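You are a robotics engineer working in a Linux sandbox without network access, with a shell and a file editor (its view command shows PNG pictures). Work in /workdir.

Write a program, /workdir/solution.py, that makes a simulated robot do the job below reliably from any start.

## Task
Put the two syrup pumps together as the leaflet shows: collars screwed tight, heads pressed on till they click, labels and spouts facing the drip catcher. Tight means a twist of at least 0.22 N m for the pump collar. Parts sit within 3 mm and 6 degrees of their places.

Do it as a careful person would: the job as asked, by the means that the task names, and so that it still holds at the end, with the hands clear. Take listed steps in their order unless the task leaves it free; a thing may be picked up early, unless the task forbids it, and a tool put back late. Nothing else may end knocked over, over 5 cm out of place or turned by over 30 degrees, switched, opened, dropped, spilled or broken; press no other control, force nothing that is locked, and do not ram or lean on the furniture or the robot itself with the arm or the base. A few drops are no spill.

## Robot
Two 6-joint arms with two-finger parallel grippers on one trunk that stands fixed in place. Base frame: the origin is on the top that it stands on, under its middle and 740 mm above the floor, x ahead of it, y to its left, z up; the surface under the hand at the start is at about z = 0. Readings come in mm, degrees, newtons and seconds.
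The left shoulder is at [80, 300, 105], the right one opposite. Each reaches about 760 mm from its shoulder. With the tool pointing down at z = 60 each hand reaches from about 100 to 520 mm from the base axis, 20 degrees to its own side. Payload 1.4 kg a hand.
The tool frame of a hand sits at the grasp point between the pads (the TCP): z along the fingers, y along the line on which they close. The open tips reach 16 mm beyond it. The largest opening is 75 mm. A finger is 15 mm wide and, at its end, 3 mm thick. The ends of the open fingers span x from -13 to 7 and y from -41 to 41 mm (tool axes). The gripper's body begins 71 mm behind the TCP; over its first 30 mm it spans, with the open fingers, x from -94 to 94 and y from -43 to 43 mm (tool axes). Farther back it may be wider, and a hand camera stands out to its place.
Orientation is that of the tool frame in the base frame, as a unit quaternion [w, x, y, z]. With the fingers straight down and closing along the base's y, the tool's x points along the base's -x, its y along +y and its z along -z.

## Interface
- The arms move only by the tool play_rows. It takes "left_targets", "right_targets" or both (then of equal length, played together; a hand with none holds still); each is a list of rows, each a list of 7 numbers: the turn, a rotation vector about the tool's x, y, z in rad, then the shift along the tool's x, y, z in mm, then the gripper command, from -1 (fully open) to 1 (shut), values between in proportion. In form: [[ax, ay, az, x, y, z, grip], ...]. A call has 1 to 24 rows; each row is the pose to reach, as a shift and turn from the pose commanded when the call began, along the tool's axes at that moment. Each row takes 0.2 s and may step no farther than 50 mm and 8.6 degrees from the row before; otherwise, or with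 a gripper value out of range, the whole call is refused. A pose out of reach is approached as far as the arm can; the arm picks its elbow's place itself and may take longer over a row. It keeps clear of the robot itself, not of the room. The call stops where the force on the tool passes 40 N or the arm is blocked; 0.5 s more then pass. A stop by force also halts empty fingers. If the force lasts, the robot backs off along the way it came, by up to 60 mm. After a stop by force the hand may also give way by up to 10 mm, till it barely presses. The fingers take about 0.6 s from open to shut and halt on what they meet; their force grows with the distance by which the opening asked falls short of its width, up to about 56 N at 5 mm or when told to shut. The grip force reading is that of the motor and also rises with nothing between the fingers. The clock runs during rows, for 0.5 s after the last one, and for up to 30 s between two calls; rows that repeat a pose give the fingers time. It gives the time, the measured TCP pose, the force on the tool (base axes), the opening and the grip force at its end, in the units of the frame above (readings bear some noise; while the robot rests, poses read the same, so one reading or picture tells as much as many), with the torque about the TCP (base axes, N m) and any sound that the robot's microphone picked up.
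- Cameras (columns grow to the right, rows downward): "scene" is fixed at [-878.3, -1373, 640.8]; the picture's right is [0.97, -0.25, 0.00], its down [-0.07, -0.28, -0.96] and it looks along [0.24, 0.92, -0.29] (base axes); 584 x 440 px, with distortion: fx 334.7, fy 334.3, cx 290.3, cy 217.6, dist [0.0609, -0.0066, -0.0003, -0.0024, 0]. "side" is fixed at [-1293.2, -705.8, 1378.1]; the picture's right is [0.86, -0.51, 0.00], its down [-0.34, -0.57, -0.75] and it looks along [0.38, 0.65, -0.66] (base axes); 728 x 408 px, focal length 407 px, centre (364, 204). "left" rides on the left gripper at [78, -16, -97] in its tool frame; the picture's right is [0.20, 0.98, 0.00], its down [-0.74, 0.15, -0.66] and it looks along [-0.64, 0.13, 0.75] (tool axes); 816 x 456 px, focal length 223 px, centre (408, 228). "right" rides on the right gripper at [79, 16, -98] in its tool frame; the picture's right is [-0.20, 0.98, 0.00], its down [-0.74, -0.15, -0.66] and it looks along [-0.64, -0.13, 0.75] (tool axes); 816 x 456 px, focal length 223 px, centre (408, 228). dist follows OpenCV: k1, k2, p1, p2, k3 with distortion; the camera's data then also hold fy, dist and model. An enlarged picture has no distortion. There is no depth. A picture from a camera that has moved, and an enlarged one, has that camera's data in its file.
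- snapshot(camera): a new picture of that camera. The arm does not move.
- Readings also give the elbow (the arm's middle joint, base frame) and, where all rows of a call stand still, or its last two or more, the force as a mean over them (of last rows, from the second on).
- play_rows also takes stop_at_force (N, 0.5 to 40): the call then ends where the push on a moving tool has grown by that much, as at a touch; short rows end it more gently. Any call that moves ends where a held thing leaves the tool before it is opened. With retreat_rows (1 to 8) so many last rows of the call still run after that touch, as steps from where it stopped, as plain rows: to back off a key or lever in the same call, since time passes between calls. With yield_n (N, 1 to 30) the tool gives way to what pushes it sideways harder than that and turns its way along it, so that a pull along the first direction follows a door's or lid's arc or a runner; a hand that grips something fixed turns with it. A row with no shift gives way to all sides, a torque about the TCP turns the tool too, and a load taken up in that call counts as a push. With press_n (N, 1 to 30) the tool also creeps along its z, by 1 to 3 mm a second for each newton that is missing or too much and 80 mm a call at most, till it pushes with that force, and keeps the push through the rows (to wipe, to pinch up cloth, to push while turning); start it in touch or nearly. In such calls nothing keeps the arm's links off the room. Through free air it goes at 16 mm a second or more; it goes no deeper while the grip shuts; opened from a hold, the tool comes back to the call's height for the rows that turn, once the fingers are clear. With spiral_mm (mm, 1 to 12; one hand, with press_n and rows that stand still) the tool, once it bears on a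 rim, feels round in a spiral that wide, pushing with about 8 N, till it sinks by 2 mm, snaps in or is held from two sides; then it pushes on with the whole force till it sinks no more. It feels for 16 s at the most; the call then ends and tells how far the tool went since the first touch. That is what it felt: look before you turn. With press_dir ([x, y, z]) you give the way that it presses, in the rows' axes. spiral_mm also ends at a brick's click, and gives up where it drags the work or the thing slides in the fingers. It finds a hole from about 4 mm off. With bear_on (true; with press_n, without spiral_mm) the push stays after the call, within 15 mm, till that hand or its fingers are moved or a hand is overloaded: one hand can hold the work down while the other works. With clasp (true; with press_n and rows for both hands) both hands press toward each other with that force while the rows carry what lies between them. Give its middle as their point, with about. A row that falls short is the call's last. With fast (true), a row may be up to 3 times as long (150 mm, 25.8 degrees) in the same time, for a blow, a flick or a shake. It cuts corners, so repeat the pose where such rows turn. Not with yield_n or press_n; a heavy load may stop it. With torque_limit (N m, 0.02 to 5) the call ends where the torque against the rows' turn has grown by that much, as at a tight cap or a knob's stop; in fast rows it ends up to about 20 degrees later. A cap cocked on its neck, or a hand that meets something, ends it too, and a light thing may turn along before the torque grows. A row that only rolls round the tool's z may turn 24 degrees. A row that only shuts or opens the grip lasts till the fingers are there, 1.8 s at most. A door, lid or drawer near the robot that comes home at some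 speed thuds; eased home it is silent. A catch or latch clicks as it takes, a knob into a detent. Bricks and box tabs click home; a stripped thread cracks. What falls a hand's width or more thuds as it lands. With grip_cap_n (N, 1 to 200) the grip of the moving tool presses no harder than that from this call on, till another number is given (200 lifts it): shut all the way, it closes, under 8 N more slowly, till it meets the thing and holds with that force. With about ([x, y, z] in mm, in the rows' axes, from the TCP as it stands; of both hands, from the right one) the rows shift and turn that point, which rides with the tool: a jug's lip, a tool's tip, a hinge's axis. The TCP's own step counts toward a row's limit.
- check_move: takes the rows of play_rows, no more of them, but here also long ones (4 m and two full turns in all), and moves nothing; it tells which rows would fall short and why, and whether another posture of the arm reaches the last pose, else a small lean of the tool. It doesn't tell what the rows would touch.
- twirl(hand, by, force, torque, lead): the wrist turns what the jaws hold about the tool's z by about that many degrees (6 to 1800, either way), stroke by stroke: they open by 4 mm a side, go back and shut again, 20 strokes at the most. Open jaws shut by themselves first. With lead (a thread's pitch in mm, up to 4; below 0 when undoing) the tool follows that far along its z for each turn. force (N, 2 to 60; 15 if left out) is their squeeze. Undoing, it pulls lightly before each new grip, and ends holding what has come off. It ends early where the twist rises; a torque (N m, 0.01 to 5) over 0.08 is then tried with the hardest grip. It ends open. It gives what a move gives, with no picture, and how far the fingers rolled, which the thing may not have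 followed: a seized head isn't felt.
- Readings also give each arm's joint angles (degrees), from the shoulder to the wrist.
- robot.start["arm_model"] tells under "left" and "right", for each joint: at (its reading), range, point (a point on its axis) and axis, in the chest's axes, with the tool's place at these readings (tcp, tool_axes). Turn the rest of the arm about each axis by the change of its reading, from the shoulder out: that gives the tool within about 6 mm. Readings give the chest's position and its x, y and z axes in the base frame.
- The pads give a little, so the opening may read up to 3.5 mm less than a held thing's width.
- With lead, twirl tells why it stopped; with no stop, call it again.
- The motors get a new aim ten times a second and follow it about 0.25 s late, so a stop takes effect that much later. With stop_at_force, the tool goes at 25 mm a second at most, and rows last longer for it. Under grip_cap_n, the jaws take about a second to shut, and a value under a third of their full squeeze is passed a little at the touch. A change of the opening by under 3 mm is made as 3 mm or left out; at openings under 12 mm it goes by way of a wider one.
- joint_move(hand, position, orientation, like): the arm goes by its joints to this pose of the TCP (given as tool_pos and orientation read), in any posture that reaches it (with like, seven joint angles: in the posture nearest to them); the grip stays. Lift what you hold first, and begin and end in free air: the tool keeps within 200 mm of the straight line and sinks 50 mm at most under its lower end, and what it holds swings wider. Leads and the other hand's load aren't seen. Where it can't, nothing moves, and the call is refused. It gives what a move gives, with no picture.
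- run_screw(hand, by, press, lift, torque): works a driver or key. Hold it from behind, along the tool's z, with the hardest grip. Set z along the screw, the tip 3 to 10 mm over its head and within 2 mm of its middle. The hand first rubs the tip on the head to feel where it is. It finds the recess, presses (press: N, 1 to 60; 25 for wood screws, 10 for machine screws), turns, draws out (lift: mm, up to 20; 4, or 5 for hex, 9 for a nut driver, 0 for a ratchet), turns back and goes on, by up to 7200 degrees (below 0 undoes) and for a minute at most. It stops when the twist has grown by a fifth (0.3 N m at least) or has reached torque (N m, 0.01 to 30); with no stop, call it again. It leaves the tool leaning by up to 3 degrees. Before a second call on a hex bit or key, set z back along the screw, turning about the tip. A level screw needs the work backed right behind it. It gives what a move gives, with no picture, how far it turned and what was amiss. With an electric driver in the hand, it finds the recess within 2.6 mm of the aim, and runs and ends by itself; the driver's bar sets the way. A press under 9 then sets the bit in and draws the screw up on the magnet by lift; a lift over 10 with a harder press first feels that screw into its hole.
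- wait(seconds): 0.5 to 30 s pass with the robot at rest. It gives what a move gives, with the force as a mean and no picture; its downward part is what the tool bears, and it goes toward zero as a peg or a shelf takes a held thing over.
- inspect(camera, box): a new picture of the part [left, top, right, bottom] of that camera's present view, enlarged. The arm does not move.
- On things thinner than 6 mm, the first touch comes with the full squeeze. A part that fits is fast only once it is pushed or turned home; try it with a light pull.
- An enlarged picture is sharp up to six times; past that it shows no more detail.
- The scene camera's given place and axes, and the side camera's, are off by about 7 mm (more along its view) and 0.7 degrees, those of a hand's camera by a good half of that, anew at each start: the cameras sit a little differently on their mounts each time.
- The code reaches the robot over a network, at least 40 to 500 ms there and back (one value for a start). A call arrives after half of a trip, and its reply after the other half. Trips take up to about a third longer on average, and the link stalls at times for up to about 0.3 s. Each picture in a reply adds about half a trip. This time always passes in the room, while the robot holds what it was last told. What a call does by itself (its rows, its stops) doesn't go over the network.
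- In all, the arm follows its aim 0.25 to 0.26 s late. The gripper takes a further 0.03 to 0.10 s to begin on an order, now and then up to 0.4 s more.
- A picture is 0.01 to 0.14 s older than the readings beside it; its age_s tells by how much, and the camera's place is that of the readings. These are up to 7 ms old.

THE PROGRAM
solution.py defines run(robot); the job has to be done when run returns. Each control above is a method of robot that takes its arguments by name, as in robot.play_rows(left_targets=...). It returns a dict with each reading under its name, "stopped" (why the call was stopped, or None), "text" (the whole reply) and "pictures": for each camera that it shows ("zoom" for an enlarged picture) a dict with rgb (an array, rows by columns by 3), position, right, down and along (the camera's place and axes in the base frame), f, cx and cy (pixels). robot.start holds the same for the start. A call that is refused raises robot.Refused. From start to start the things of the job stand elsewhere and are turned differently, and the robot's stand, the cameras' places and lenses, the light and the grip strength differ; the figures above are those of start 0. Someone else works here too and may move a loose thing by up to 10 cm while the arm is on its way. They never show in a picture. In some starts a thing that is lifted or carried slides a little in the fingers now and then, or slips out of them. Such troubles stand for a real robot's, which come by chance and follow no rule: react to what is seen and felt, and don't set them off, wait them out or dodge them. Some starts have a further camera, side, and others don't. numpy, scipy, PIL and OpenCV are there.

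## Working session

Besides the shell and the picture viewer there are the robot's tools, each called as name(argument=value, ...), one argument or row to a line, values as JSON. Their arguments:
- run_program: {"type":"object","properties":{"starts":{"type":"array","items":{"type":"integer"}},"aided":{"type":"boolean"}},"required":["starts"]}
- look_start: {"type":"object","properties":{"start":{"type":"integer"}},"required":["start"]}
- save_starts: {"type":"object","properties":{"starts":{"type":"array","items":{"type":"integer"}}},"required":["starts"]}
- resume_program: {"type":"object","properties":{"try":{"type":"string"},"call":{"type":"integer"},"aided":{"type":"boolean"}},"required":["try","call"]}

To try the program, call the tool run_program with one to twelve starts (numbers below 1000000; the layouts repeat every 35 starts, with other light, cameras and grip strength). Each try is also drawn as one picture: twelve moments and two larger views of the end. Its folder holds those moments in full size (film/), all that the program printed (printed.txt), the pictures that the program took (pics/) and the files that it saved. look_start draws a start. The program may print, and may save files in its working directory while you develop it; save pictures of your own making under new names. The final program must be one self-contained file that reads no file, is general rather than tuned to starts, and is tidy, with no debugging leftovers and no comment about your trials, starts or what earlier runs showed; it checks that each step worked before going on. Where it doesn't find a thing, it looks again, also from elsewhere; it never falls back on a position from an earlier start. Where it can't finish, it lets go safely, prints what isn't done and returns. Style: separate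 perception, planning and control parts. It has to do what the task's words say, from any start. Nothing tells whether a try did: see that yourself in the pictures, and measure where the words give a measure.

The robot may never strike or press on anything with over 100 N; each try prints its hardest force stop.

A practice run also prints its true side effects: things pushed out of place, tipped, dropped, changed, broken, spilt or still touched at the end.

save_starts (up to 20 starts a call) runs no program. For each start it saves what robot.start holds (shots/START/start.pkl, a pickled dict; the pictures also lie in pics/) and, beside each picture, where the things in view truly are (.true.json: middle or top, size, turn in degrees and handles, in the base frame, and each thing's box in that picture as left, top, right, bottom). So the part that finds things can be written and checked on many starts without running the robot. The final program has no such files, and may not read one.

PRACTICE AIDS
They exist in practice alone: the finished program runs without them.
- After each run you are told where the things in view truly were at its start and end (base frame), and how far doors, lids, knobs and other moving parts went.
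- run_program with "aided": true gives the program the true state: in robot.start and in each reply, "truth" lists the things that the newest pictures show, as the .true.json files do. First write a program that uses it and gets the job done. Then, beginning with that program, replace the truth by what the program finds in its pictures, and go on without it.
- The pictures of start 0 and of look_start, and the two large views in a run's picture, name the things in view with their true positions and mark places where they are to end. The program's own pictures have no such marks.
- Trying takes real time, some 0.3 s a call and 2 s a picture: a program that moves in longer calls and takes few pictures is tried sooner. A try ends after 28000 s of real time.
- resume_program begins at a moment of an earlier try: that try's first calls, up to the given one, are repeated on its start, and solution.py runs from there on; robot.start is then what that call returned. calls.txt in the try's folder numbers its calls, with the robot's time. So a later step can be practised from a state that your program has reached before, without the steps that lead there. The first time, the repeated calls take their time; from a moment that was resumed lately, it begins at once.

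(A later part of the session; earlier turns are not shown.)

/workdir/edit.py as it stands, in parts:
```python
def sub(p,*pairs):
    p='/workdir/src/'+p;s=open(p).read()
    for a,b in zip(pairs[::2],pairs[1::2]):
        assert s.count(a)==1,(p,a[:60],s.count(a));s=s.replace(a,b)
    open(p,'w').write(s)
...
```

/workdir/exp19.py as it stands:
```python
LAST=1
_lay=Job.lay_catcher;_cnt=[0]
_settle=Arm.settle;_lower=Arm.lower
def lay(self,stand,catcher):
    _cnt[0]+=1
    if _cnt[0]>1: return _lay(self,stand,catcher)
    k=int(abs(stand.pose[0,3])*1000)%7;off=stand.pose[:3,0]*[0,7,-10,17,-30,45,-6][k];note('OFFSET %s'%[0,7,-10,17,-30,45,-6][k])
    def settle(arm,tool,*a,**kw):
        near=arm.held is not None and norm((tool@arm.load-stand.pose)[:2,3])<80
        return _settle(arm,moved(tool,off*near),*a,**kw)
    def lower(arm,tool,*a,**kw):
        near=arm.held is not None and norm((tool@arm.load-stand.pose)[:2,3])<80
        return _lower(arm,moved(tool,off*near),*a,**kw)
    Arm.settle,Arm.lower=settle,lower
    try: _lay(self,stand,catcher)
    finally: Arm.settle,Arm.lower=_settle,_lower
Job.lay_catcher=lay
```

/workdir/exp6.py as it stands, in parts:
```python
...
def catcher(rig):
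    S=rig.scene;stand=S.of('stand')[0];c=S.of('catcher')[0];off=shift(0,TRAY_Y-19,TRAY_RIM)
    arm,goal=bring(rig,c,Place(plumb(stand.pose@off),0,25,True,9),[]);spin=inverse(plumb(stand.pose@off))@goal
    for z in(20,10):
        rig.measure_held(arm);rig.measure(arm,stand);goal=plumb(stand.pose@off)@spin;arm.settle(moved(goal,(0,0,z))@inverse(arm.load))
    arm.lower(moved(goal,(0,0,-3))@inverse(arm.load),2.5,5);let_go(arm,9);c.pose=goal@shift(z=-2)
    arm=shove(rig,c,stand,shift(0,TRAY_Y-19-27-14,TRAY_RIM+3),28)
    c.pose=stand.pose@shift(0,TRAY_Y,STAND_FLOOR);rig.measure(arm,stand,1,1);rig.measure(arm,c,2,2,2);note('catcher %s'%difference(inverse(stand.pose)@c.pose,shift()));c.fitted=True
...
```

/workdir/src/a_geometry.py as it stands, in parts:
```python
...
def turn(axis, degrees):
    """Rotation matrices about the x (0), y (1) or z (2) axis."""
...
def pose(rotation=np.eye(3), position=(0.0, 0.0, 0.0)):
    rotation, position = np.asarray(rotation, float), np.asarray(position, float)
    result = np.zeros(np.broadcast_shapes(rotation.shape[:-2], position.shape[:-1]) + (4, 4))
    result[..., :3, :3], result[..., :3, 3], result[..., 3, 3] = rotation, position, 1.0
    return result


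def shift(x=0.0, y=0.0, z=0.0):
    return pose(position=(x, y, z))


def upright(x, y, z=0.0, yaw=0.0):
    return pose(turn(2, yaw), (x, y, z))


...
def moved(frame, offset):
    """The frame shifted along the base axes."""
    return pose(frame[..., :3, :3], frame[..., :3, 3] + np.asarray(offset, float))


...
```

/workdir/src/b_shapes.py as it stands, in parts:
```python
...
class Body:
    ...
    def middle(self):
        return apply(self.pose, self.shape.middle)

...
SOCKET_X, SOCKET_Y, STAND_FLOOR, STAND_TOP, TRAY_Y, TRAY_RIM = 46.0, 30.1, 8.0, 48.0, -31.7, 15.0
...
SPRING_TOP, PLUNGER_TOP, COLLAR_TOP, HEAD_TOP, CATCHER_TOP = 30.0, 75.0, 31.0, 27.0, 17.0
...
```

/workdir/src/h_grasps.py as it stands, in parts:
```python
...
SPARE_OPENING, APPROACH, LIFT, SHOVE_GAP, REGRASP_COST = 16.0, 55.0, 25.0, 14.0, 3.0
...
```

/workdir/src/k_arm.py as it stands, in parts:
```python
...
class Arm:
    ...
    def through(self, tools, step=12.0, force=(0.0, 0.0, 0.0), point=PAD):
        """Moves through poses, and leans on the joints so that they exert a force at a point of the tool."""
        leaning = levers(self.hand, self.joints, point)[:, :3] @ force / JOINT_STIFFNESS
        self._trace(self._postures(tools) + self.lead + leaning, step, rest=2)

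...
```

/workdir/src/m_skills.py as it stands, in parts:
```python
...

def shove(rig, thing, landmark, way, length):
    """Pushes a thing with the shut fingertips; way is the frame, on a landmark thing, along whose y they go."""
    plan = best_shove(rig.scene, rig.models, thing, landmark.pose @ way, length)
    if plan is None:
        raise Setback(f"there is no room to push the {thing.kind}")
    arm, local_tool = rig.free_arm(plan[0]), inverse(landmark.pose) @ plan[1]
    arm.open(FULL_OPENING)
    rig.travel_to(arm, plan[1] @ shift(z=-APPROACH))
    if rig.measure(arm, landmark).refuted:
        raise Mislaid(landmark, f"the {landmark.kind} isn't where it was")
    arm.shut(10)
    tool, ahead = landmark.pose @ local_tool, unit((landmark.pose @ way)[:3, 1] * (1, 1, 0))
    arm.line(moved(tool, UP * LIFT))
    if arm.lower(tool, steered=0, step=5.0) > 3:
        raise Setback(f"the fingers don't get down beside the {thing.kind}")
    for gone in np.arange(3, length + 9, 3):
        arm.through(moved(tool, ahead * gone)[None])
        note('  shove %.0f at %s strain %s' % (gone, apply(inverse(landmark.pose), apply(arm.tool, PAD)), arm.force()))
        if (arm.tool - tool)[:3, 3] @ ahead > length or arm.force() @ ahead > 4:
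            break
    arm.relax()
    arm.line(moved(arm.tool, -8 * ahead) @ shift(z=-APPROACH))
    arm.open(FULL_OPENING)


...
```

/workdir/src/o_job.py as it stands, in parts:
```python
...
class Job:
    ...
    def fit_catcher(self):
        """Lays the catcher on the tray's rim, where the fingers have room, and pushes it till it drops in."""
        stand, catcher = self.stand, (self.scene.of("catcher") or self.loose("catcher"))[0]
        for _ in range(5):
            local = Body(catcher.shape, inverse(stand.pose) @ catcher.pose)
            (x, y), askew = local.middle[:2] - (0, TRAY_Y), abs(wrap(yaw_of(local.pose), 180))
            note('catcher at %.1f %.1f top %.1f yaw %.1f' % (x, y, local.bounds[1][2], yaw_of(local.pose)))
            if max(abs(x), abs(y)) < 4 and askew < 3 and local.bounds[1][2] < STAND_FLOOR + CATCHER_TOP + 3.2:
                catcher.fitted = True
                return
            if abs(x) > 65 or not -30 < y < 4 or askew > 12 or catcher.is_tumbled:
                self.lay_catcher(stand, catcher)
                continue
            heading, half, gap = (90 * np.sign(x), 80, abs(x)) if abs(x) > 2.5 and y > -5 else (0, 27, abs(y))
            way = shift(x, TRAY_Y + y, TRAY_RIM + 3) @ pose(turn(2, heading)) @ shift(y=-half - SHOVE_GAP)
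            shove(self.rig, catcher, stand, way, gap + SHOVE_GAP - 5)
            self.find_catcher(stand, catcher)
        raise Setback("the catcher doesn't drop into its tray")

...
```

```bash
cd /workdir && for s in 148 151 152 153 156 157 158; do echo == $s; grep "catcher\|OFFSET\|measure stand" runs/038_start$s/notes.txt | grep -v "held\|File\|self\.\|STEP\|raise\|run_path\|bring(\|found" | awk '$1>95 || /OFFSET/' | cut -c1-105; done
```

```text
== 148
40 t84 OFFSET 0
102 t203 #8 measure stand s0.71 n186 d[-0.1  0.1  0.1 -0.5 -0.1  0.3] at [384.4 201.5   0.4]
103 t203 #9 measure catcher s0.71 n194 d[ 0.2 -1.2  0.1  2.   0.  -1.4] at [355.1 205.4   7.9]
104 t203 #10 measure catcher s0.30 n156 d[ 0.5 -0.2 -0.   0.9 -3.5  1.2] at [334.8 204.7  16.9]
104 t203 #11 measure catcher s0.68 n248 d[-0.4 -1.7 -0.  16.5 -5.2  1.4] at [350.6 202.9  17.2]
104 t203 catcher at -0.3 2.0 top 25.0 yaw 0.1
== 151
40 t81 OFFSET -30
108 t205 #9 measure stand s0.63 n170 d[ 0.  -0.  -0.  -0.1 -0.5 -0. ] at [372.6 188.2   0.1]
109 t205 #10 measure catcher s0.56 n216 d[-1.2  1.7  1.1 -1.3  0.8  1.1] at [377.6 157.7  10.1]
109 t205 #11 measure catcher s0.54 n188 d[-1.3  3.2  1.7  0.4  2.1 -1. ] at [379.  159.    8.1]
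109 t205 #12 RIVAL catcher s0.78 n230 d[ -1.2   1.8   1.1 -31.   -6.1   2.1] at [347.9 150.8  11.1]
110 t205 #13 measure catcher s0.39 n215 d[ 0.3 -0.2 -0.1 -3.9  3.3 -1.2] at [378.9 141.   13.6]
110 t205 #14 measure catcher s0.39 n215 d[-0.1  2.5  1.1 -5.2  2.   5. ] at [377.3 139.6  19.8]
110 t205 #15 RIVAL catcher s0.59 n258 d[  -1.2    0.5    0.7 -100.7   -2.2   -1.5] at [282.1 135.3  13.3]
110 t205 catcher at -31.5 0.4 top 30.9 yaw 1.1
113 t214 #16 measure stand s0.66 n172 d[-0.2  0.3  0.  -0.1 -1.1 -0. ] at [372.4 187.    0.1]
142 t258 #17 measure stand s0.69 n223 d[ 0.1 -0.   0.1  0.1  0.4 -0.2] at [372.5 187.4  -0.2]
143 t258 #18 measure catcher s0.82 n212 d[-2.  -0.5 -0.2  0.9 -1.  -0.4] at [380.1 155.1   8.4]
144 t258 #19 measure catcher s0.56 n197 d[-1.5 -1.9 -1.2 -2.4 -3.3 -2. ] at [345.9 147.7   8.9]
144 t258 #20 measure catcher s0.58 n204 d[-1.6 -2.7 -1.4 10.3 -0.6 -1.9] at [358.7 150.3   8.9]
144 t258 #21 RIVAL catcher s0.83 n277 d[-1.1 -1.9 -1.2 31.8  4.1 -2.3] at [380.1 155.1   8.5]
144 t258 catcher at 0.7 -1.2 top 26.2 yaw -0.1
== 152
40 t78 OFFSET 0
104 t189 #8 measure stand s0.72 n173 d[ 0.1  0.1 -0.1 -0.5 -0.  -0.3] at [372.6  97.5  -0.4]
105 t189 #9 measure catcher s0.73 n275 d[ 0.   1.7  0.1  0.1  0.2 -1.3] at [340.8  98.3   7.2]
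106 t189 #10 measure catcher s0.65 n252 d[-0.9 -4.  -0.2  7.   5.   2.6] at [328.6 103.2  17.1]
106 t189 catcher at -0.2 0.1 top 25.0 yaw 0.1
== 153
40 t77 OFFSET 7
99 t190 #8 measure stand s0.67 n189 d[-0.1 -0.2  0.1  1.   0.3  0.7] at [419.5   7.6  -0.9]
100 t190 #9 measure catcher s0.53 n174 d[ 0.  -1.3 -0.2 -2.7 -0.7 -0. ] at [385.3   6.2   8. ]
100 t190 #10 measure catcher s0.54 n215 d[-1.1  4.2  0.4 -1.7 -0.4 -0. ] at [385.5   6.3   8. ]
100 t190 #11 RIVAL catcher s0.77 n215 d[-3.1  1.9 -0.   1.1 -6.3  3. ] at [388.7   0.1  11.1]
101 t190 #12 measure catcher s0.67 n282 d[ 0.2 -0.4 -0.1 14.4 -5.6  2.5] at [383.9   2.   18.2]
101 t190 catcher at 6.3 1.0 top 33.6 yaw 0.0
104 t198 #13 measure stand s0.71 n217 d[-0.1  0.2 -0.1 -1.  -0.  -0.1] at [418.4   7.5  -1. ]
124 t226 #14 measure stand s0.67 n212 d[ 0.1  0.   0.1 -0.1 -0.   0.2] at [418.3   7.5  -0.8]
125 t226 #15 measure catcher s0.63 n216 d[-0.4 -0.  -0.3  0.4  1.  -0.6] at [387.    7.8   7.6]
126 t226 #16 measure catcher s0.61 n216 d[ 2.4 -1.7 -0.5 -2.   7.4 -3.4] at [386.9   7.8   7.8]
126 t226 catcher at -1.0 0.4 top 25.4 yaw -0.3
== 156
40 t82 OFFSET 7
102 t193 #8 measure stand s0.74 n174 d[ 0.2  0.1  0.1 -0.5  0.7  0.4] at [414.6 313.7   0.6]
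103 t193 #9 measure catcher s0.59 n175 d[-3.2 -0.8 -0.6  2.7 -1.6  0.2] at [385.7 312.9   9.7]
103 t193 #10 measure catcher s0.45 n206 d[-1.3  5.6  0.1 -2.1  8.6  4. ] at [380.  323.4  13.6]
104 t193 #11 measure catcher s0.61 n202 d[ 2.2  2.4  0.6  8.8 -1.9  1.8] at [372.4 314.5  17.6]
104 t193 catcher at 1.1 -10.0 top 37.9 yaw -179.3
107 t198 #12 measure stand s0.74 n159 d[-0.1  0.1 -0.1  0.2 -0.4 -0.2] at [414.8 313.2   0.4]
127 t228 #13 measure stand s0.70 n201 d[ 0.1 -0.   0.1 -0.6  0.7 -0. ] at [414.2 313.9   0.4]
128 t228 #14 measure catcher s0.68 n199 d[-1.  -4.1  0.  -2.3 -0.4  2.1] at [380.7 314.6  11.6]
128 t228 #15 RIVAL catcher s0.75 n206 d[ 1.6 -0.8 -0.1  1.9 -8.4  1.1] at [384.5 307.   10.5]
129 t228 #16 measure catcher s0.62 n199 d[-2.4 -0.9 -0.7  6.7  0.8 -1.5] at [378.7 315.6  16.1]
129 t228 #17 RIVAL catcher s0.71 n240 d[-3.  -5.7 -0.9  6.7 20.2  1.2] at [379.3 334.9  18.8]
129 t228 catcher at 8.4 2.2 top 29.1 yaw -0.1
132 t235 #18 measure stand s0.73 n198 d[0.1 0.1 0.1 0.5 0.4 0.1] at [414.7 314.3   0.5]
153 t266 #19 measure stand s0.74 n221 d[ 0.  -0.  -0.  -0.1 -0.  -0.1] at [414.6 314.3   0.4]
154 t266 #20 measure catcher s0.72 n216 d[ 0.2  1.8 -0.   1.6  0.9 -0.9] at [384.2 316.5   8.5]
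155 t266 #21 measure catcher s0.61 n213 d[-1.2  2.6  0.3  0.4  0.7 -2.7] at [384.4 307.5   7.7]
155 t266 #22 RIVAL catcher s0.71 n216 d[-1.2  2.7  0.3  0.2  9.7 -1.9] at [384.2 316.5   8.5]
155 t266 catcher at -1.0 1.6 top 25.4 yaw -0.0
== 157
40 t80 OFFSET 7
100 t190 #8 measure stand s0.72 n173 d[ 0.   0.2  0.1 -0.2  0.   0.2] at [399.4 187.3   0.3]
101 t190 #9 measure catcher s0.72 n215 d[ 1.8 -1.8  0.2 -1.9 -1.   1.9] at [429.5 186.1  11.2]
101 t190 #10 RIVAL catcher s0.85 n215 d[ 1.7 -1.8  0.2 -1.8  6.1  2.3] at [429.6 193.2  11.6]
102 t190 #11 measure catcher s0.70 n211 d[  2.3   4.3   0.  -14.9  -3.2   3.4] at [435.  183.3  18.5]
102 t190 catcher at 6.1 1.9 top 30.9 yaw 0.2
102 t190 SETBACK there is no room to push the catcherTraceback (most recent call last):
102 t190 catcher at 6.1 1.9 top 30.9 yaw 0.2
102 t190 SETBACK there is no room to push the catcherTraceback (most recent call last):
102 t190 catcher at 6.1 1.9 top 30.9 yaw 0.2
102 t190 SETBACK there is no room to push the catcherTraceback (most recent call last):
102 t190 catcher at 6.1 1.9 top 30.9 yaw 0.2
102 t190 SETBACK there is no room to push the catcherTraceback (most recent call last):
102 t190 catcher at 6.1 1.9 top 30.9 yaw 0.2
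102 t190 SETBACK there is no room to push the catcherTraceback (most recent call last):
102 t190 catcher at 6.1 1.9 top 30.9 yaw 0.2
102 t190 SETBACK there is no room to push the catcherTraceback (most recent call last):
102 t190 catcher at 6.1 1.9 top 30.9 yaw 0.2
102 t190 SETBACK there is no room to push the catcherTraceback (most recent call last):
102 t190 catcher at 6.1 1.9 top 30.9 yaw 0.2
102 t190 SETBACK there is no room to push the catcherTraceback (most recent call last):
102 t190 catcher at 6.1 1.9 top 30.9 yaw 0.2
102 t190 SETBACK there is no room to push the catcherTraceback (most recent call last):
== 158
40 t82 OFFSET 7
103 t217 catcher at 0.2 -19.0 top 31.9 yaw -0.0
106 t220 #12 measure stand s0.66 n175 d[ 0.1 -0.   0.  -0.4 -0.1  0.3] at [391.8 103.7   1.6]
130 t255 #13 measure stand s0.66 n172 d[ 0.2  0.1  0.  -0.4  1.7  0.6] at [391.4 105.5   2.2]
131 t255 #14 measure catcher s0.64 n264 d[ 0.2  1.  -0.1  1.8  0.3 -1.1] at [361.7 110.5  10.1]
132 t255 #15 measure catcher s0.59 n251 d[-0.5 -5.3  0.2  7.4 -3.8  2.8] at [349.8 109.1  19.6]
132 t255 #16 measure catcher s0.59 n255 d[ 0.3  2.5 -0.1 14.9 -4.  -0.4] at [356.1 109.   16.4]
132 t255 catcher at -0.5 1.7 top 24.8 yaw -0.1
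```

```bash
cd /workdir && python3 - <<'E'
from edit import *
sub('o_job.py','''            heading, half, gap = (90 * np.sign(x), 80, abs(x)) if abs(x) > 2.5 and y > -5 else (0, 27, abs(y))
            way = shift(x, TRAY_Y + y, TRAY_RIM + 3) @ pose(turn(2, heading)) @ shift(y=-half - SHOVE_GAP)
            shove(self.rig, catcher, stand, way, gap + SHOVE_GAP - 5)
''','''            if abs(x) > 2.5 and y > -5:
                on_top = upright(x, TRAY_Y + y - 5, local.middle[2] + CATCHER_TOP / 2 + 3, 90 * np.sign(x))
                shove(self.rig, catcher, stand, on_top, abs(x), press=4.0)
            else:
                in_front = shift(x, TRAY_Y + y + catcher.shape.low[1] - SHOVE_GAP, TRAY_RIM + 3)
                shove(self.rig, catcher, stand, in_front, abs(y) + SHOVE_GAP - 5)
''')
sub('m_skills.py','''def shove(rig, thing, landmark, way, length):
    """Pushes a thing with the shut fingertips; way is the frame, on a landmark thing, along whose y they go."""
''','''def shove(rig, thing, landmark, way, length, press=0.0):
    """Pushes a thing with the shut fingertips, or drags it as they press down on it.

    way is the frame, on a landmark thing, along whose y they go.
    """
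''','''    for gone in np.arange(3, length + 9, 3):
        arm.through(moved(tool, ahead * gone)[None])
''','''    for gone in np.arange(0 if press else 3, length + 9, 3):
        arm.through(moved(tool, ahead * gone)[None], force=(0, 0, -press))
''')
E
sed -i 's/\[0,7,-10,17,-30,45,-6\]/[8,7,-10,17,-30,12,-6]/g' exp19.py; grep -n "def upright" -A4 src/a_geometry.py; grep -n "self.low\|def low" src/b_shapes.py; ./build.sh devlog.py exp19.py
```

```text
64:def upright(x, y, z=0.0, yaw=0.0):
65-    return pose(turn(2, yaw), (x, y, z))
66-
67-
68-def inverse(frame):
107:        self.low, self.high = outlines.min(0), outlines.max(0)
108:        self.middle, self.radius = (self.low + self.high) / 2, norm(self.high - self.low) / 2
109:        self.step = max(0.6, (np.prod(self.high - self.low) / 4e5) ** (1 / 3))
117:        axes = [np.arange(low, high + self.step, self.step) for low, high in zip(self.low, self.high)]
122:        boxed = np.clip(points, self.low, self.high)
123:        inner = ndimage.map_coordinates(self.grid, np.moveaxis((boxed - self.low) / self.step, -1, 0),
131:        ends = np.stack([(self.low - margin - points) / way, (self.high + margin - points) / way])
```

run_program(
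  starts=[151,153,156,157],
)

```text
start 151: the program ran to its end; ended at 294 s after 161 calls; force stops 0; side effects: none; picture: runs/039_start151/film.png
truly, at the start (base frame, mm): syrup stand middle [369.0, 181.0, 24.0], turned 11.0 degrees; drip catcher middle [155.0, 141.0, 9.0], turned 2.0 degrees; brown sugar jar middle [139.0, 435.0, 67.0], turned 150.0 degrees; pump barrel middle [449.0, 542.0, 11.0], turned -145.0 degrees; pump spring middle [295.0, 302.0, 15.0], turned -90.0 degrees; pump plunger middle [310.0, 443.0, 46.0], turned -91.0 degrees; honey jar middle [529.0, -146.0, 67.0], turned 69.0 degrees; pump barrel middle [572.0, -5.0, 11.0], turned -106.0 degrees; pump spring middle [431.0, -138.0, 15.0], turned -73.0 degrees; pump collar middle [390.0, 521.0, 16.0], turned 106.0 degrees; pump head middle [190.0, 256.0, 14.0], turned 66.0 degrees; pump collar middle [144.0, -42.0, 16.0], turned 95.0 degrees; pump head middle [145.0, 57.0, 14.0], turned 172.0 degrees; rice box cover middle [413.0, -350.0, 18.0], turned -90.0 degrees; long divider middle [281.0, -350.0, 24.0], turned -90.0 degrees; short divider middle [245.0, -350.0, 24.0], turned -90.0 degrees
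truly, at the end (base frame, mm): syrup stand middle [369.0, 181.0, 24.0], turned 11.0 degrees; drip catcher middle [375.0, 150.0, 17.0], turned 11.0 degrees; brown sugar jar middle [139.0, 435.0, 67.0], turned 150.0 degrees; pump barrel middle [449.0, 542.0, 11.0], turned -145.0 degrees; pump spring middle [295.0, 302.0, 15.0], turned -90.0 degrees; pump plunger middle [310.0, 443.0, 46.0], turned -91.0 degrees; honey jar middle [529.0, -146.0, 67.0], turned 69.0 degrees; pump barrel middle [572.0, -5.0, 11.0], turned -106.0 degrees; pump collar middle [390.0, 521.0, 16.0], turned 106.0 degrees; pump head middle [190.0, 256.0, 14.0], turned 66.0 degrees; pump collar middle [144.0, -42.0, 16.0], turned 95.0 degrees; pump head middle [145.0, 57.0, 14.0], turned 172.0 degrees; parts drainer middle [294.0, -67.0, 24.0], turned -98.0 degrees; leaflet middle [604.0, 380.0, 133.0], turned -90.0 degrees; rice box cover middle [413.0, -350.0, 18.0], turned -90.0 degrees; long divider middle [281.0, -350.0, 24.0], turned -90.0 degrees
Both pumps are assembled.

start 153: the program ran to its end; ended at 240 s after 139 calls; force stops 0; side effects: none; picture: runs/039_start153/film.png
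truly, at the start (base frame, mm): syrup stand middle [416.0, 0.0, 24.0], turned -90.0 degrees; drip catcher middle [250.0, 5.0, 9.0], turned -105.0 degrees; brown sugar jar middle [417.0, 343.0, 67.0], turned -171.0 degrees; pump barrel middle [350.0, 195.0, 15.0], turned -133.0 degrees; pump spring middle [351.0, 116.0, 15.0], turned 133.0 degrees; pump plunger middle [295.0, 202.0, 46.0], turned -90.0 degrees; honey jar middle [468.0, -199.0, 67.0], turned -9.0 degrees; pump barrel middle [517.0, -339.0, 17.0], turned 22.0 degrees; pump spring middle [374.0, -159.0, 15.0], turned 102.0 degrees; pump plunger middle [258.0, -247.0, 46.0], turned -79.0 degrees; pump collar middle [73.0, 139.0, 16.0], turned 172.0 degrees; pump head middle [190.0, 163.0, 14.0], turned -104.0 degrees; pump collar middle [387.0, -300.0, 16.0], turned 109.0 degrees; pump head middle [267.0, -385.0, 22.0], turned 61.0 degrees; parts drainer middle [295.0, 230.0, 24.0], turned -90.0 degrees; parts drainer middle [263.0, -275.0, 24.0], turned -79.0 degrees
truly, at the end (base frame, mm): syrup stand middle [416.0, 0.0, 24.0], turned -90.0 degrees; drip catcher middle [384.0, 0.0, 17.0], turned -90.0 degrees; brown sugar jar middle [417.0, 343.0, 67.0], turned -171.0 degrees; pump barrel middle [350.0, 195.0, 15.0], turned -133.0 degrees; pump spring middle [351.0, 116.0, 15.0], turned 133.0 degrees; pump plunger middle [295.0, 202.0, 46.0], turned -90.0 degrees; honey jar middle [468.0, -199.0, 67.0], turned -9.0 degrees; pump barrel middle [517.0, -339.0, 17.0], turned 22.0 degrees; pump spring middle [374.0, -159.0, 15.0], turned 102.0 degrees; pump plunger middle [258.0, -247.0, 46.0], turned -79.0 degrees; pump collar middle [73.0, 139.0, 16.0], turned 172.0 degrees; pump head middle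 [190.0, 163.0, 14.0], turned -104.0 degrees; pump collar middle [387.0, -300.0, 16.0], turned 109.0 degrees; pump head middle [267.0, -385.0, 22.0], turned 61.0 degrees; parts drainer middle [295.0, 230.0, 24.0], turned -90.0 degrees; parts drainer middle [263.0, -275.0, 24.0], turned -79.0 degrees
Both pumps are assembled.

start 156: the program ran to its end; ended at 271 s after 156 calls; force stops 0; side effects: none; picture: runs/039_start156/film.png
truly, at the start (base frame, mm): syrup stand middle [416.0, 307.0, 24.0], turned -93.0 degrees; drip catcher middle [235.0, 249.0, 9.0], turned -24.0 degrees; brown sugar jar middle [140.0, 433.0, 67.0], turned 132.0 degrees; pump barrel middle [112.0, 567.0, 11.0], turned 111.0 degrees; pump plunger middle [295.0, 502.0, 46.0], turned -90.0 degrees; honey jar middle [602.0, 160.0, 67.0], turned 144.0 degrees; pump barrel middle [509.0, -11.0, 11.0], turned 135.0 degrees; pump plunger middle [269.0, 70.0, 46.0], turned -77.0 degrees; pump collar middle [425.0, 520.0, 16.0], turned 17.0 degrees; pump head middle [434.0, 622.0, 14.0], turned 173.0 degrees; pump collar middle [395.0, 139.0, 16.0], turned 169.0 degrees; pump head middle [133.0, 127.0, 14.0], turned -63.0 degrees; rice box cover middle [413.0, -250.0, 18.0], turned -90.0 degrees; long divider middle [281.0, -250.0, 24.0], turned -90.0 degrees; parts drainer middle [295.0, 530.0, 24.0], turned -90.0 degrees; short divider middle [245.0, -250.0, 24.0], turned -90.0 degrees
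truly, at the end (base frame, mm): syrup stand middle [416.0, 307.0, 24.0], turned -93.0 degrees; drip catcher middle [385.0, 308.0, 17.0], turned -93.0 degrees; brown sugar jar middle [140.0, 433.0, 67.0], turned 132.0 degrees; pump barrel middle [112.0, 567.0, 11.0], turned 111.0 degrees; pump spring middle [365.0, 482.0, 15.0], turned 12.0 degrees; pump plunger middle [295.0, 502.0, 46.0], turned -90.0 degrees; honey jar middle [602.0, 160.0, 67.0], turned 144.0 degrees; pump barrel middle [509.0, -11.0, 11.0], turned 135.0 degrees; pump spring middle [368.0, 62.0, 15.0], turned 31.0 degrees; pump plunger middle [269.0, 70.0, 46.0], turned -77.0 degrees; pump collar middle [425.0, 520.0, 16.0], turned 17.0 degrees; pump head middle [434.0, 622.0, 14.0], turned 173.0 degrees; pump collar middle [395.0, 139.0, 16.0], turned 169.0 degrees; pump head middle [133.0, 127.0, 14.0], turned -63.0 degrees; parts drainer middle [295.0, 530.0, 24.0], turned -90.0 degrees; leaflet middle [602.0, 452.0, 133.0], turned -89.0 degrees
Setback: the catcher lies otherwise than planned for.
Both pumps are assembled.

start 157: the program ran to its end; ended at 886 s after 465 calls; force stops 0; side effects: none; picture: runs/039_start157/film.png
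truly, at the start (base frame, mm): syrup stand middle [400.0, 190.0, 24.0], turned 90.0 degrees; drip catcher middle [198.0, 171.0, 9.0], turned 15.0 degrees; brown sugar jar middle [419.0, 338.0, 67.0], turned -117.0 degrees; pump barrel middle [372.0, 427.0, 11.0], turned -98.0 degrees; pump spring middle [463.0, 486.0, 15.0], turned -22.0 degrees; pump plunger middle [207.0, 347.0, 46.0], turned -65.0 degrees; honey jar middle [151.0, -116.0, 67.0], turned -22.0 degrees; pump barrel middle [148.0, -6.0, 11.0], turned -134.0 degrees; pump spring middle [443.0, -150.0, 15.0], turned -23.0 degrees; pump plunger middle [277.0, -40.0, 46.0], turned -89.0 degrees; pump collar middle [316.0, 352.0, 16.0], turned -53.0 degrees; pump head middle [320.0, 517.0, 14.0], turned 88.0 degrees; pump collar middle [603.0, 28.0, 16.0], turned 110.0 degrees; pump head middle [520.0, -66.0, 14.0], turned 175.0 degrees; rice box cover middle [413.0, -350.0, 18.0], turned -90.0 degrees; long divider middle [281.0, -350.0, 24.0], turned -90.0 degrees
truly, at the end (base frame, mm): syrup stand middle [438.0, 190.0, 24.0], turned 89.0 degrees; drip catcher middle [470.0, 189.0, 17.0], turned -91.0 degrees; brown sugar jar middle [261.0, 399.0, 67.0], turned -83.0 degrees; pump barrel middle [357.0, 439.0, 11.0], turned -105.0 degrees; pump spring middle [421.0, 514.0, 7.0], turned 62.0 degrees; pump plunger middle [206.0, 346.0, 46.0], turned -65.0 degrees; honey jar middle [151.0, -116.0, 67.0], turned -22.0 degrees; pump barrel middle [148.0, -6.0, 11.0], turned -134.0 degrees; pump plunger middle [277.0, -40.0, 46.0], turned -89.0 degrees; pump collar middle [211.0, 464.0, 16.0], turned -26.0 degrees; pump head middle [320.0, 517.0, 14.0], turned 88.0 degrees; pump collar middle [603.0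, 28.0, 16.0], turned 110.0 degrees; pump head middle [520.0, -66.0, 14.0], turned 175.0 degrees; short divider middle [245.0, -350.0, 24.0], turned -90.0 degrees; short divider middle [209.0, -350.0, 24.0], turned -90.0 degrees; long divider middle [281.0, -350.0, 24.0], turned -90.0 degrees
Setback: the catcher isn't where it was.
Setback: the stand isn't where it was.
Setback: the fingers don't get down beside the catcher.
Setback: the fingers don't get down beside the catcher.
Setback: the catcher isn't where it was.
Setback: the fingers don't get down beside the catcher.
Setback: the fingers don't get down beside the catcher.
Setback: there is no way to bring the catcher to its place.
Setback: the catcher isn't where it was.
Not done: put the drip catcher in its tray.
```

```bash
cd /workdir && for s in 151 153 156 157; do echo == $s; grep "catcher at\|OFFSET\|shove" runs/039_start$s/notes.txt | grep -v "held\|File\|self\.\|STEP\|raise\|run_path\|bring(\|found" | awk '$1>100 || /OFFSET/' | cut -c1-105 | head -24; done
```

```text
== 151
40 t81 OFFSET 8
107 t200 catcher at -2.2 -0.3 top 34.0 yaw -1.5
125 t235   shove 3 at [ -2.4 -70.8  30.8] strain [ 0.2  0.2 -0.1]
126 t236   shove 6 at [ -0.5 -67.5  31.8] strain [ 0.1  0.1 -0.1]
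127 t237   shove 9 at [ -1.2 -63.6  32. ] strain [ 0.1  0.  -0.2]
128 t239   shove 12 at [ -2.4 -61.6  31.2] strain [ 0.2  0.  -0.3]
135 t247 catcher at 7.8 0.7 top 32.3 yaw -1.0
149 t278   shove 0 at [  5.6 -35.1  37.6] strain [-0.1  0.1 -2.4]
150 t279   shove 3 at [  5.5 -35.   37.6] strain [-0.2  0.1 -1.9]
151 t280   shove 6 at [  5.4 -34.9  37.7] strain [-0.4 -0.1 -1.6]
152 t282   shove 9 at [  3.4 -35.5  37.6] strain [-0.8 -0.2 -1.6]
153 t283   shove 12 at [  0.1 -35.8  37.6] strain [-0.8 -0.2 -1.6]
154 t284   shove 15 at [ -7.4 -34.   34.2] strain [-0.5 -0.3 -0.3]
161 t292 catcher at -0.3 0.1 top 24.9 yaw -0.5
== 153
40 t77 OFFSET 17
101 t190   shove 24 at [ -0.6 -70.9  28.1] strain [-0.  -0.1 -0.9]
102 t191   shove 27 at [ -0.4 -66.9  27.8] strain [-0.1 -0.1 -0.6]
103 t192   shove 30 at [ -1.2 -64.3  27.8] strain [-0.1 -0.1 -0.6]
104 t193   shove 33 at [ -0.3 -61.7  28.1] strain [-0.  -0.  -0.8]
111 t201 catcher at 17.7 1.7 top 32.8 yaw 0.0
124 t224   shove 0 at [ 18.4 -35.7  39.3] strain [-0.6 -0.2 -2.9]
125 t225   shove 3 at [ 18.5 -35.8  39.2] strain [-0.4 -0.  -3.1]
126 t227   shove 6 at [ 18.  -35.9  39.2] strain [-0.3  0.4 -3. ]
127 t228   shove 9 at [ 15.8 -36.6  39.3] strain [-0.2  0.5 -3.2]
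128 t229   shove 12 at [ 13.9 -37.1  39.1] strain [-0.   0.8 -3.1]
129 t230   shove 15 at [ 10.1 -37.9  39. ] strain [-0.   0.6 -3.3]
130 t231   shove 18 at [  8.2 -37.9  39. ] strain [ 0.1  0.8 -3.2]
131 t232   shove 21 at [  3.9 -38.   38.8] strain [ 0.1  0.7 -3.1]
132 t234   shove 24 at [  1.2 -38.3  36.7] strain [ 0.2  0.6 -2.2]
139 t239 catcher at 0.1 -0.8 top 25.4 yaw -0.1
== 156
40 t82 OFFSET -30
103 t197 catcher at -29.6 0.9 top 31.9 yaw 1.3
115 t218   shove 0 at [-30.3 -37.7  40.9] strain [-0.3  0.  -3.5]
116 t220   shove 3 at [-30.  -37.7  40.7] strain [-0.3 -0.2 -3.4]
117 t221   shove 6 at [-28.4 -37.7  40.8] strain [-0.2 -0.6 -3.5]
118 t222   shove 9 at [-26.3 -37.4  40.6] strain [-0.3 -0.9 -3.1]
119 t223   shove 12 at [-24.2 -37.4  40.6] strain [-0.2 -1.  -3. ]
120 t225   shove 15 at [-21.1 -37.   40.6] strain [-0.2 -1.  -2.9]
121 t226   shove 18 at [-17.3 -37.1  40.4] strain [-0.2 -1.  -2.8]
122 t227   shove 21 at [-15.7 -37.1  40.3] strain [-0.3 -1.1 -2.8]
123 t228   shove 24 at [-12.4 -36.7  40.3] strain [-0.4 -1.1 -2.6]
124 t230   shove 27 at [ -8.6 -36.8  40. ] strain [-0.4 -1.  -2.6]
125 t231   shove 30 at [ -6.5 -37.   40.1] strain [-0.4 -1.1 -2.7]
126 t232   shove 33 at [ -3.7 -36.6  40. ] strain [-0.4 -1.1 -2.5]
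127 t233   shove 36 at [ -0.9 -37.2  39.9] strain [-0.5 -1.1 -2.7]
134 t240 catcher at -3.8 1.2 top 32.2 yaw 0.4
146 t260   shove 0 at [ -3.5 -37.1  39.9] strain [-0.1 -0.1 -3.2]
147 t261   shove 3 at [ -3.6 -37.   40. ] strain [-0.  -0.1 -3.2]
148 t262   shove 6 at [ -2.4 -37.1  39.8] strain [ 0.  -0.7 -3.1]
149 t263   shove 9 at [  3.3 -39.5  36.4] strain [-0.2 -0.5 -1.3]
156 t270 catcher at -0.1 1.2 top 25.4 yaw 0.1
== 157
40 t80 OFFSET -6
105 t213   shove 3 at [ -1.1 -87.7  24.7] strain [0.1 0.5 1.1]
106 t214   shove 6 at [ -0.5 -85.4  26. ] strain [0.2 0.3 0.7]
107 t215   shove 9 at [ -0.1 -82.2  25.9] strain [0.1 0.3 0.7]
108 t216   shove 12 at [  0.2 -79.7  26.3] strain [-0.   0.2  0.5]
109 t218   shove 15 at [  0.5 -76.6  26.3] strain [-0.   0.1  0.4]
110 t219   shove 18 at [  1.  -73.7  26.8] strain [0.1 0.1 0.3]
111 t220   shove 21 at [  1.4 -71.4  26.6] strain [-0.1  0.   0.2]
112 t221   shove 24 at [  1.5 -68.1  26.9] strain [-0.1 -0.1 -0.1]
113 t223   shove 27 at [  1.3 -64.7  27.3] strain [ 0.  -0.1 -0.2]
114 t224   shove 30 at [  0.9 -62.2  26.9] strain [-0.   0.   0.1]
121 t230 catcher at 27.1 -4.1 top 33.3 yaw 180.0
134 t252   shove 0 at [ 27.7 -31.3  35.4] strain [-0.  -0.  -0.6]
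135 t254   shove 3 at [ 25.2 -30.8  35.7] strain [ 0.2 -0.1 -0.8]
136 t255   shove 6 at [ 21.6 -31.6  36.4] strain [ 0.2  0.  -1. ]
137 t256   shove 9 at [ 18.8 -31.5  35.5] strain [ 0.1  0.1 -0.6]
138 t257   shove 12 at [ 15.5 -30.7  35.6] strain [ 0.1  0.1 -0.9]
139 t258   shove 15 at [ 12.8 -31.9  36. ] strain [ 0.1  0.1 -0.9]
140 t260   shove 18 at [  9.4 -31.5  36.2] strain [ 0.1  0.2 -1. ]
141 t261   shove 21 at [  7.2 -32.   35.7] strain [ 0.1  0.2 -0.8]
142 t262   shove 24 at [  3.8 -32.1  36.3] strain [ 0.2  0.2 -1. ]
143 t263   shove 27 at [  1.  -32.2  36.2] strain [ 0.2  0.2 -1. ]
144 t264   shove 30 at [ -2.5 -31.9  35.6] strain [ 0.2  0.3 -0.7]
151 t272 catcher at -11.9 -4.0 top 32.1 yaw 180.0
```

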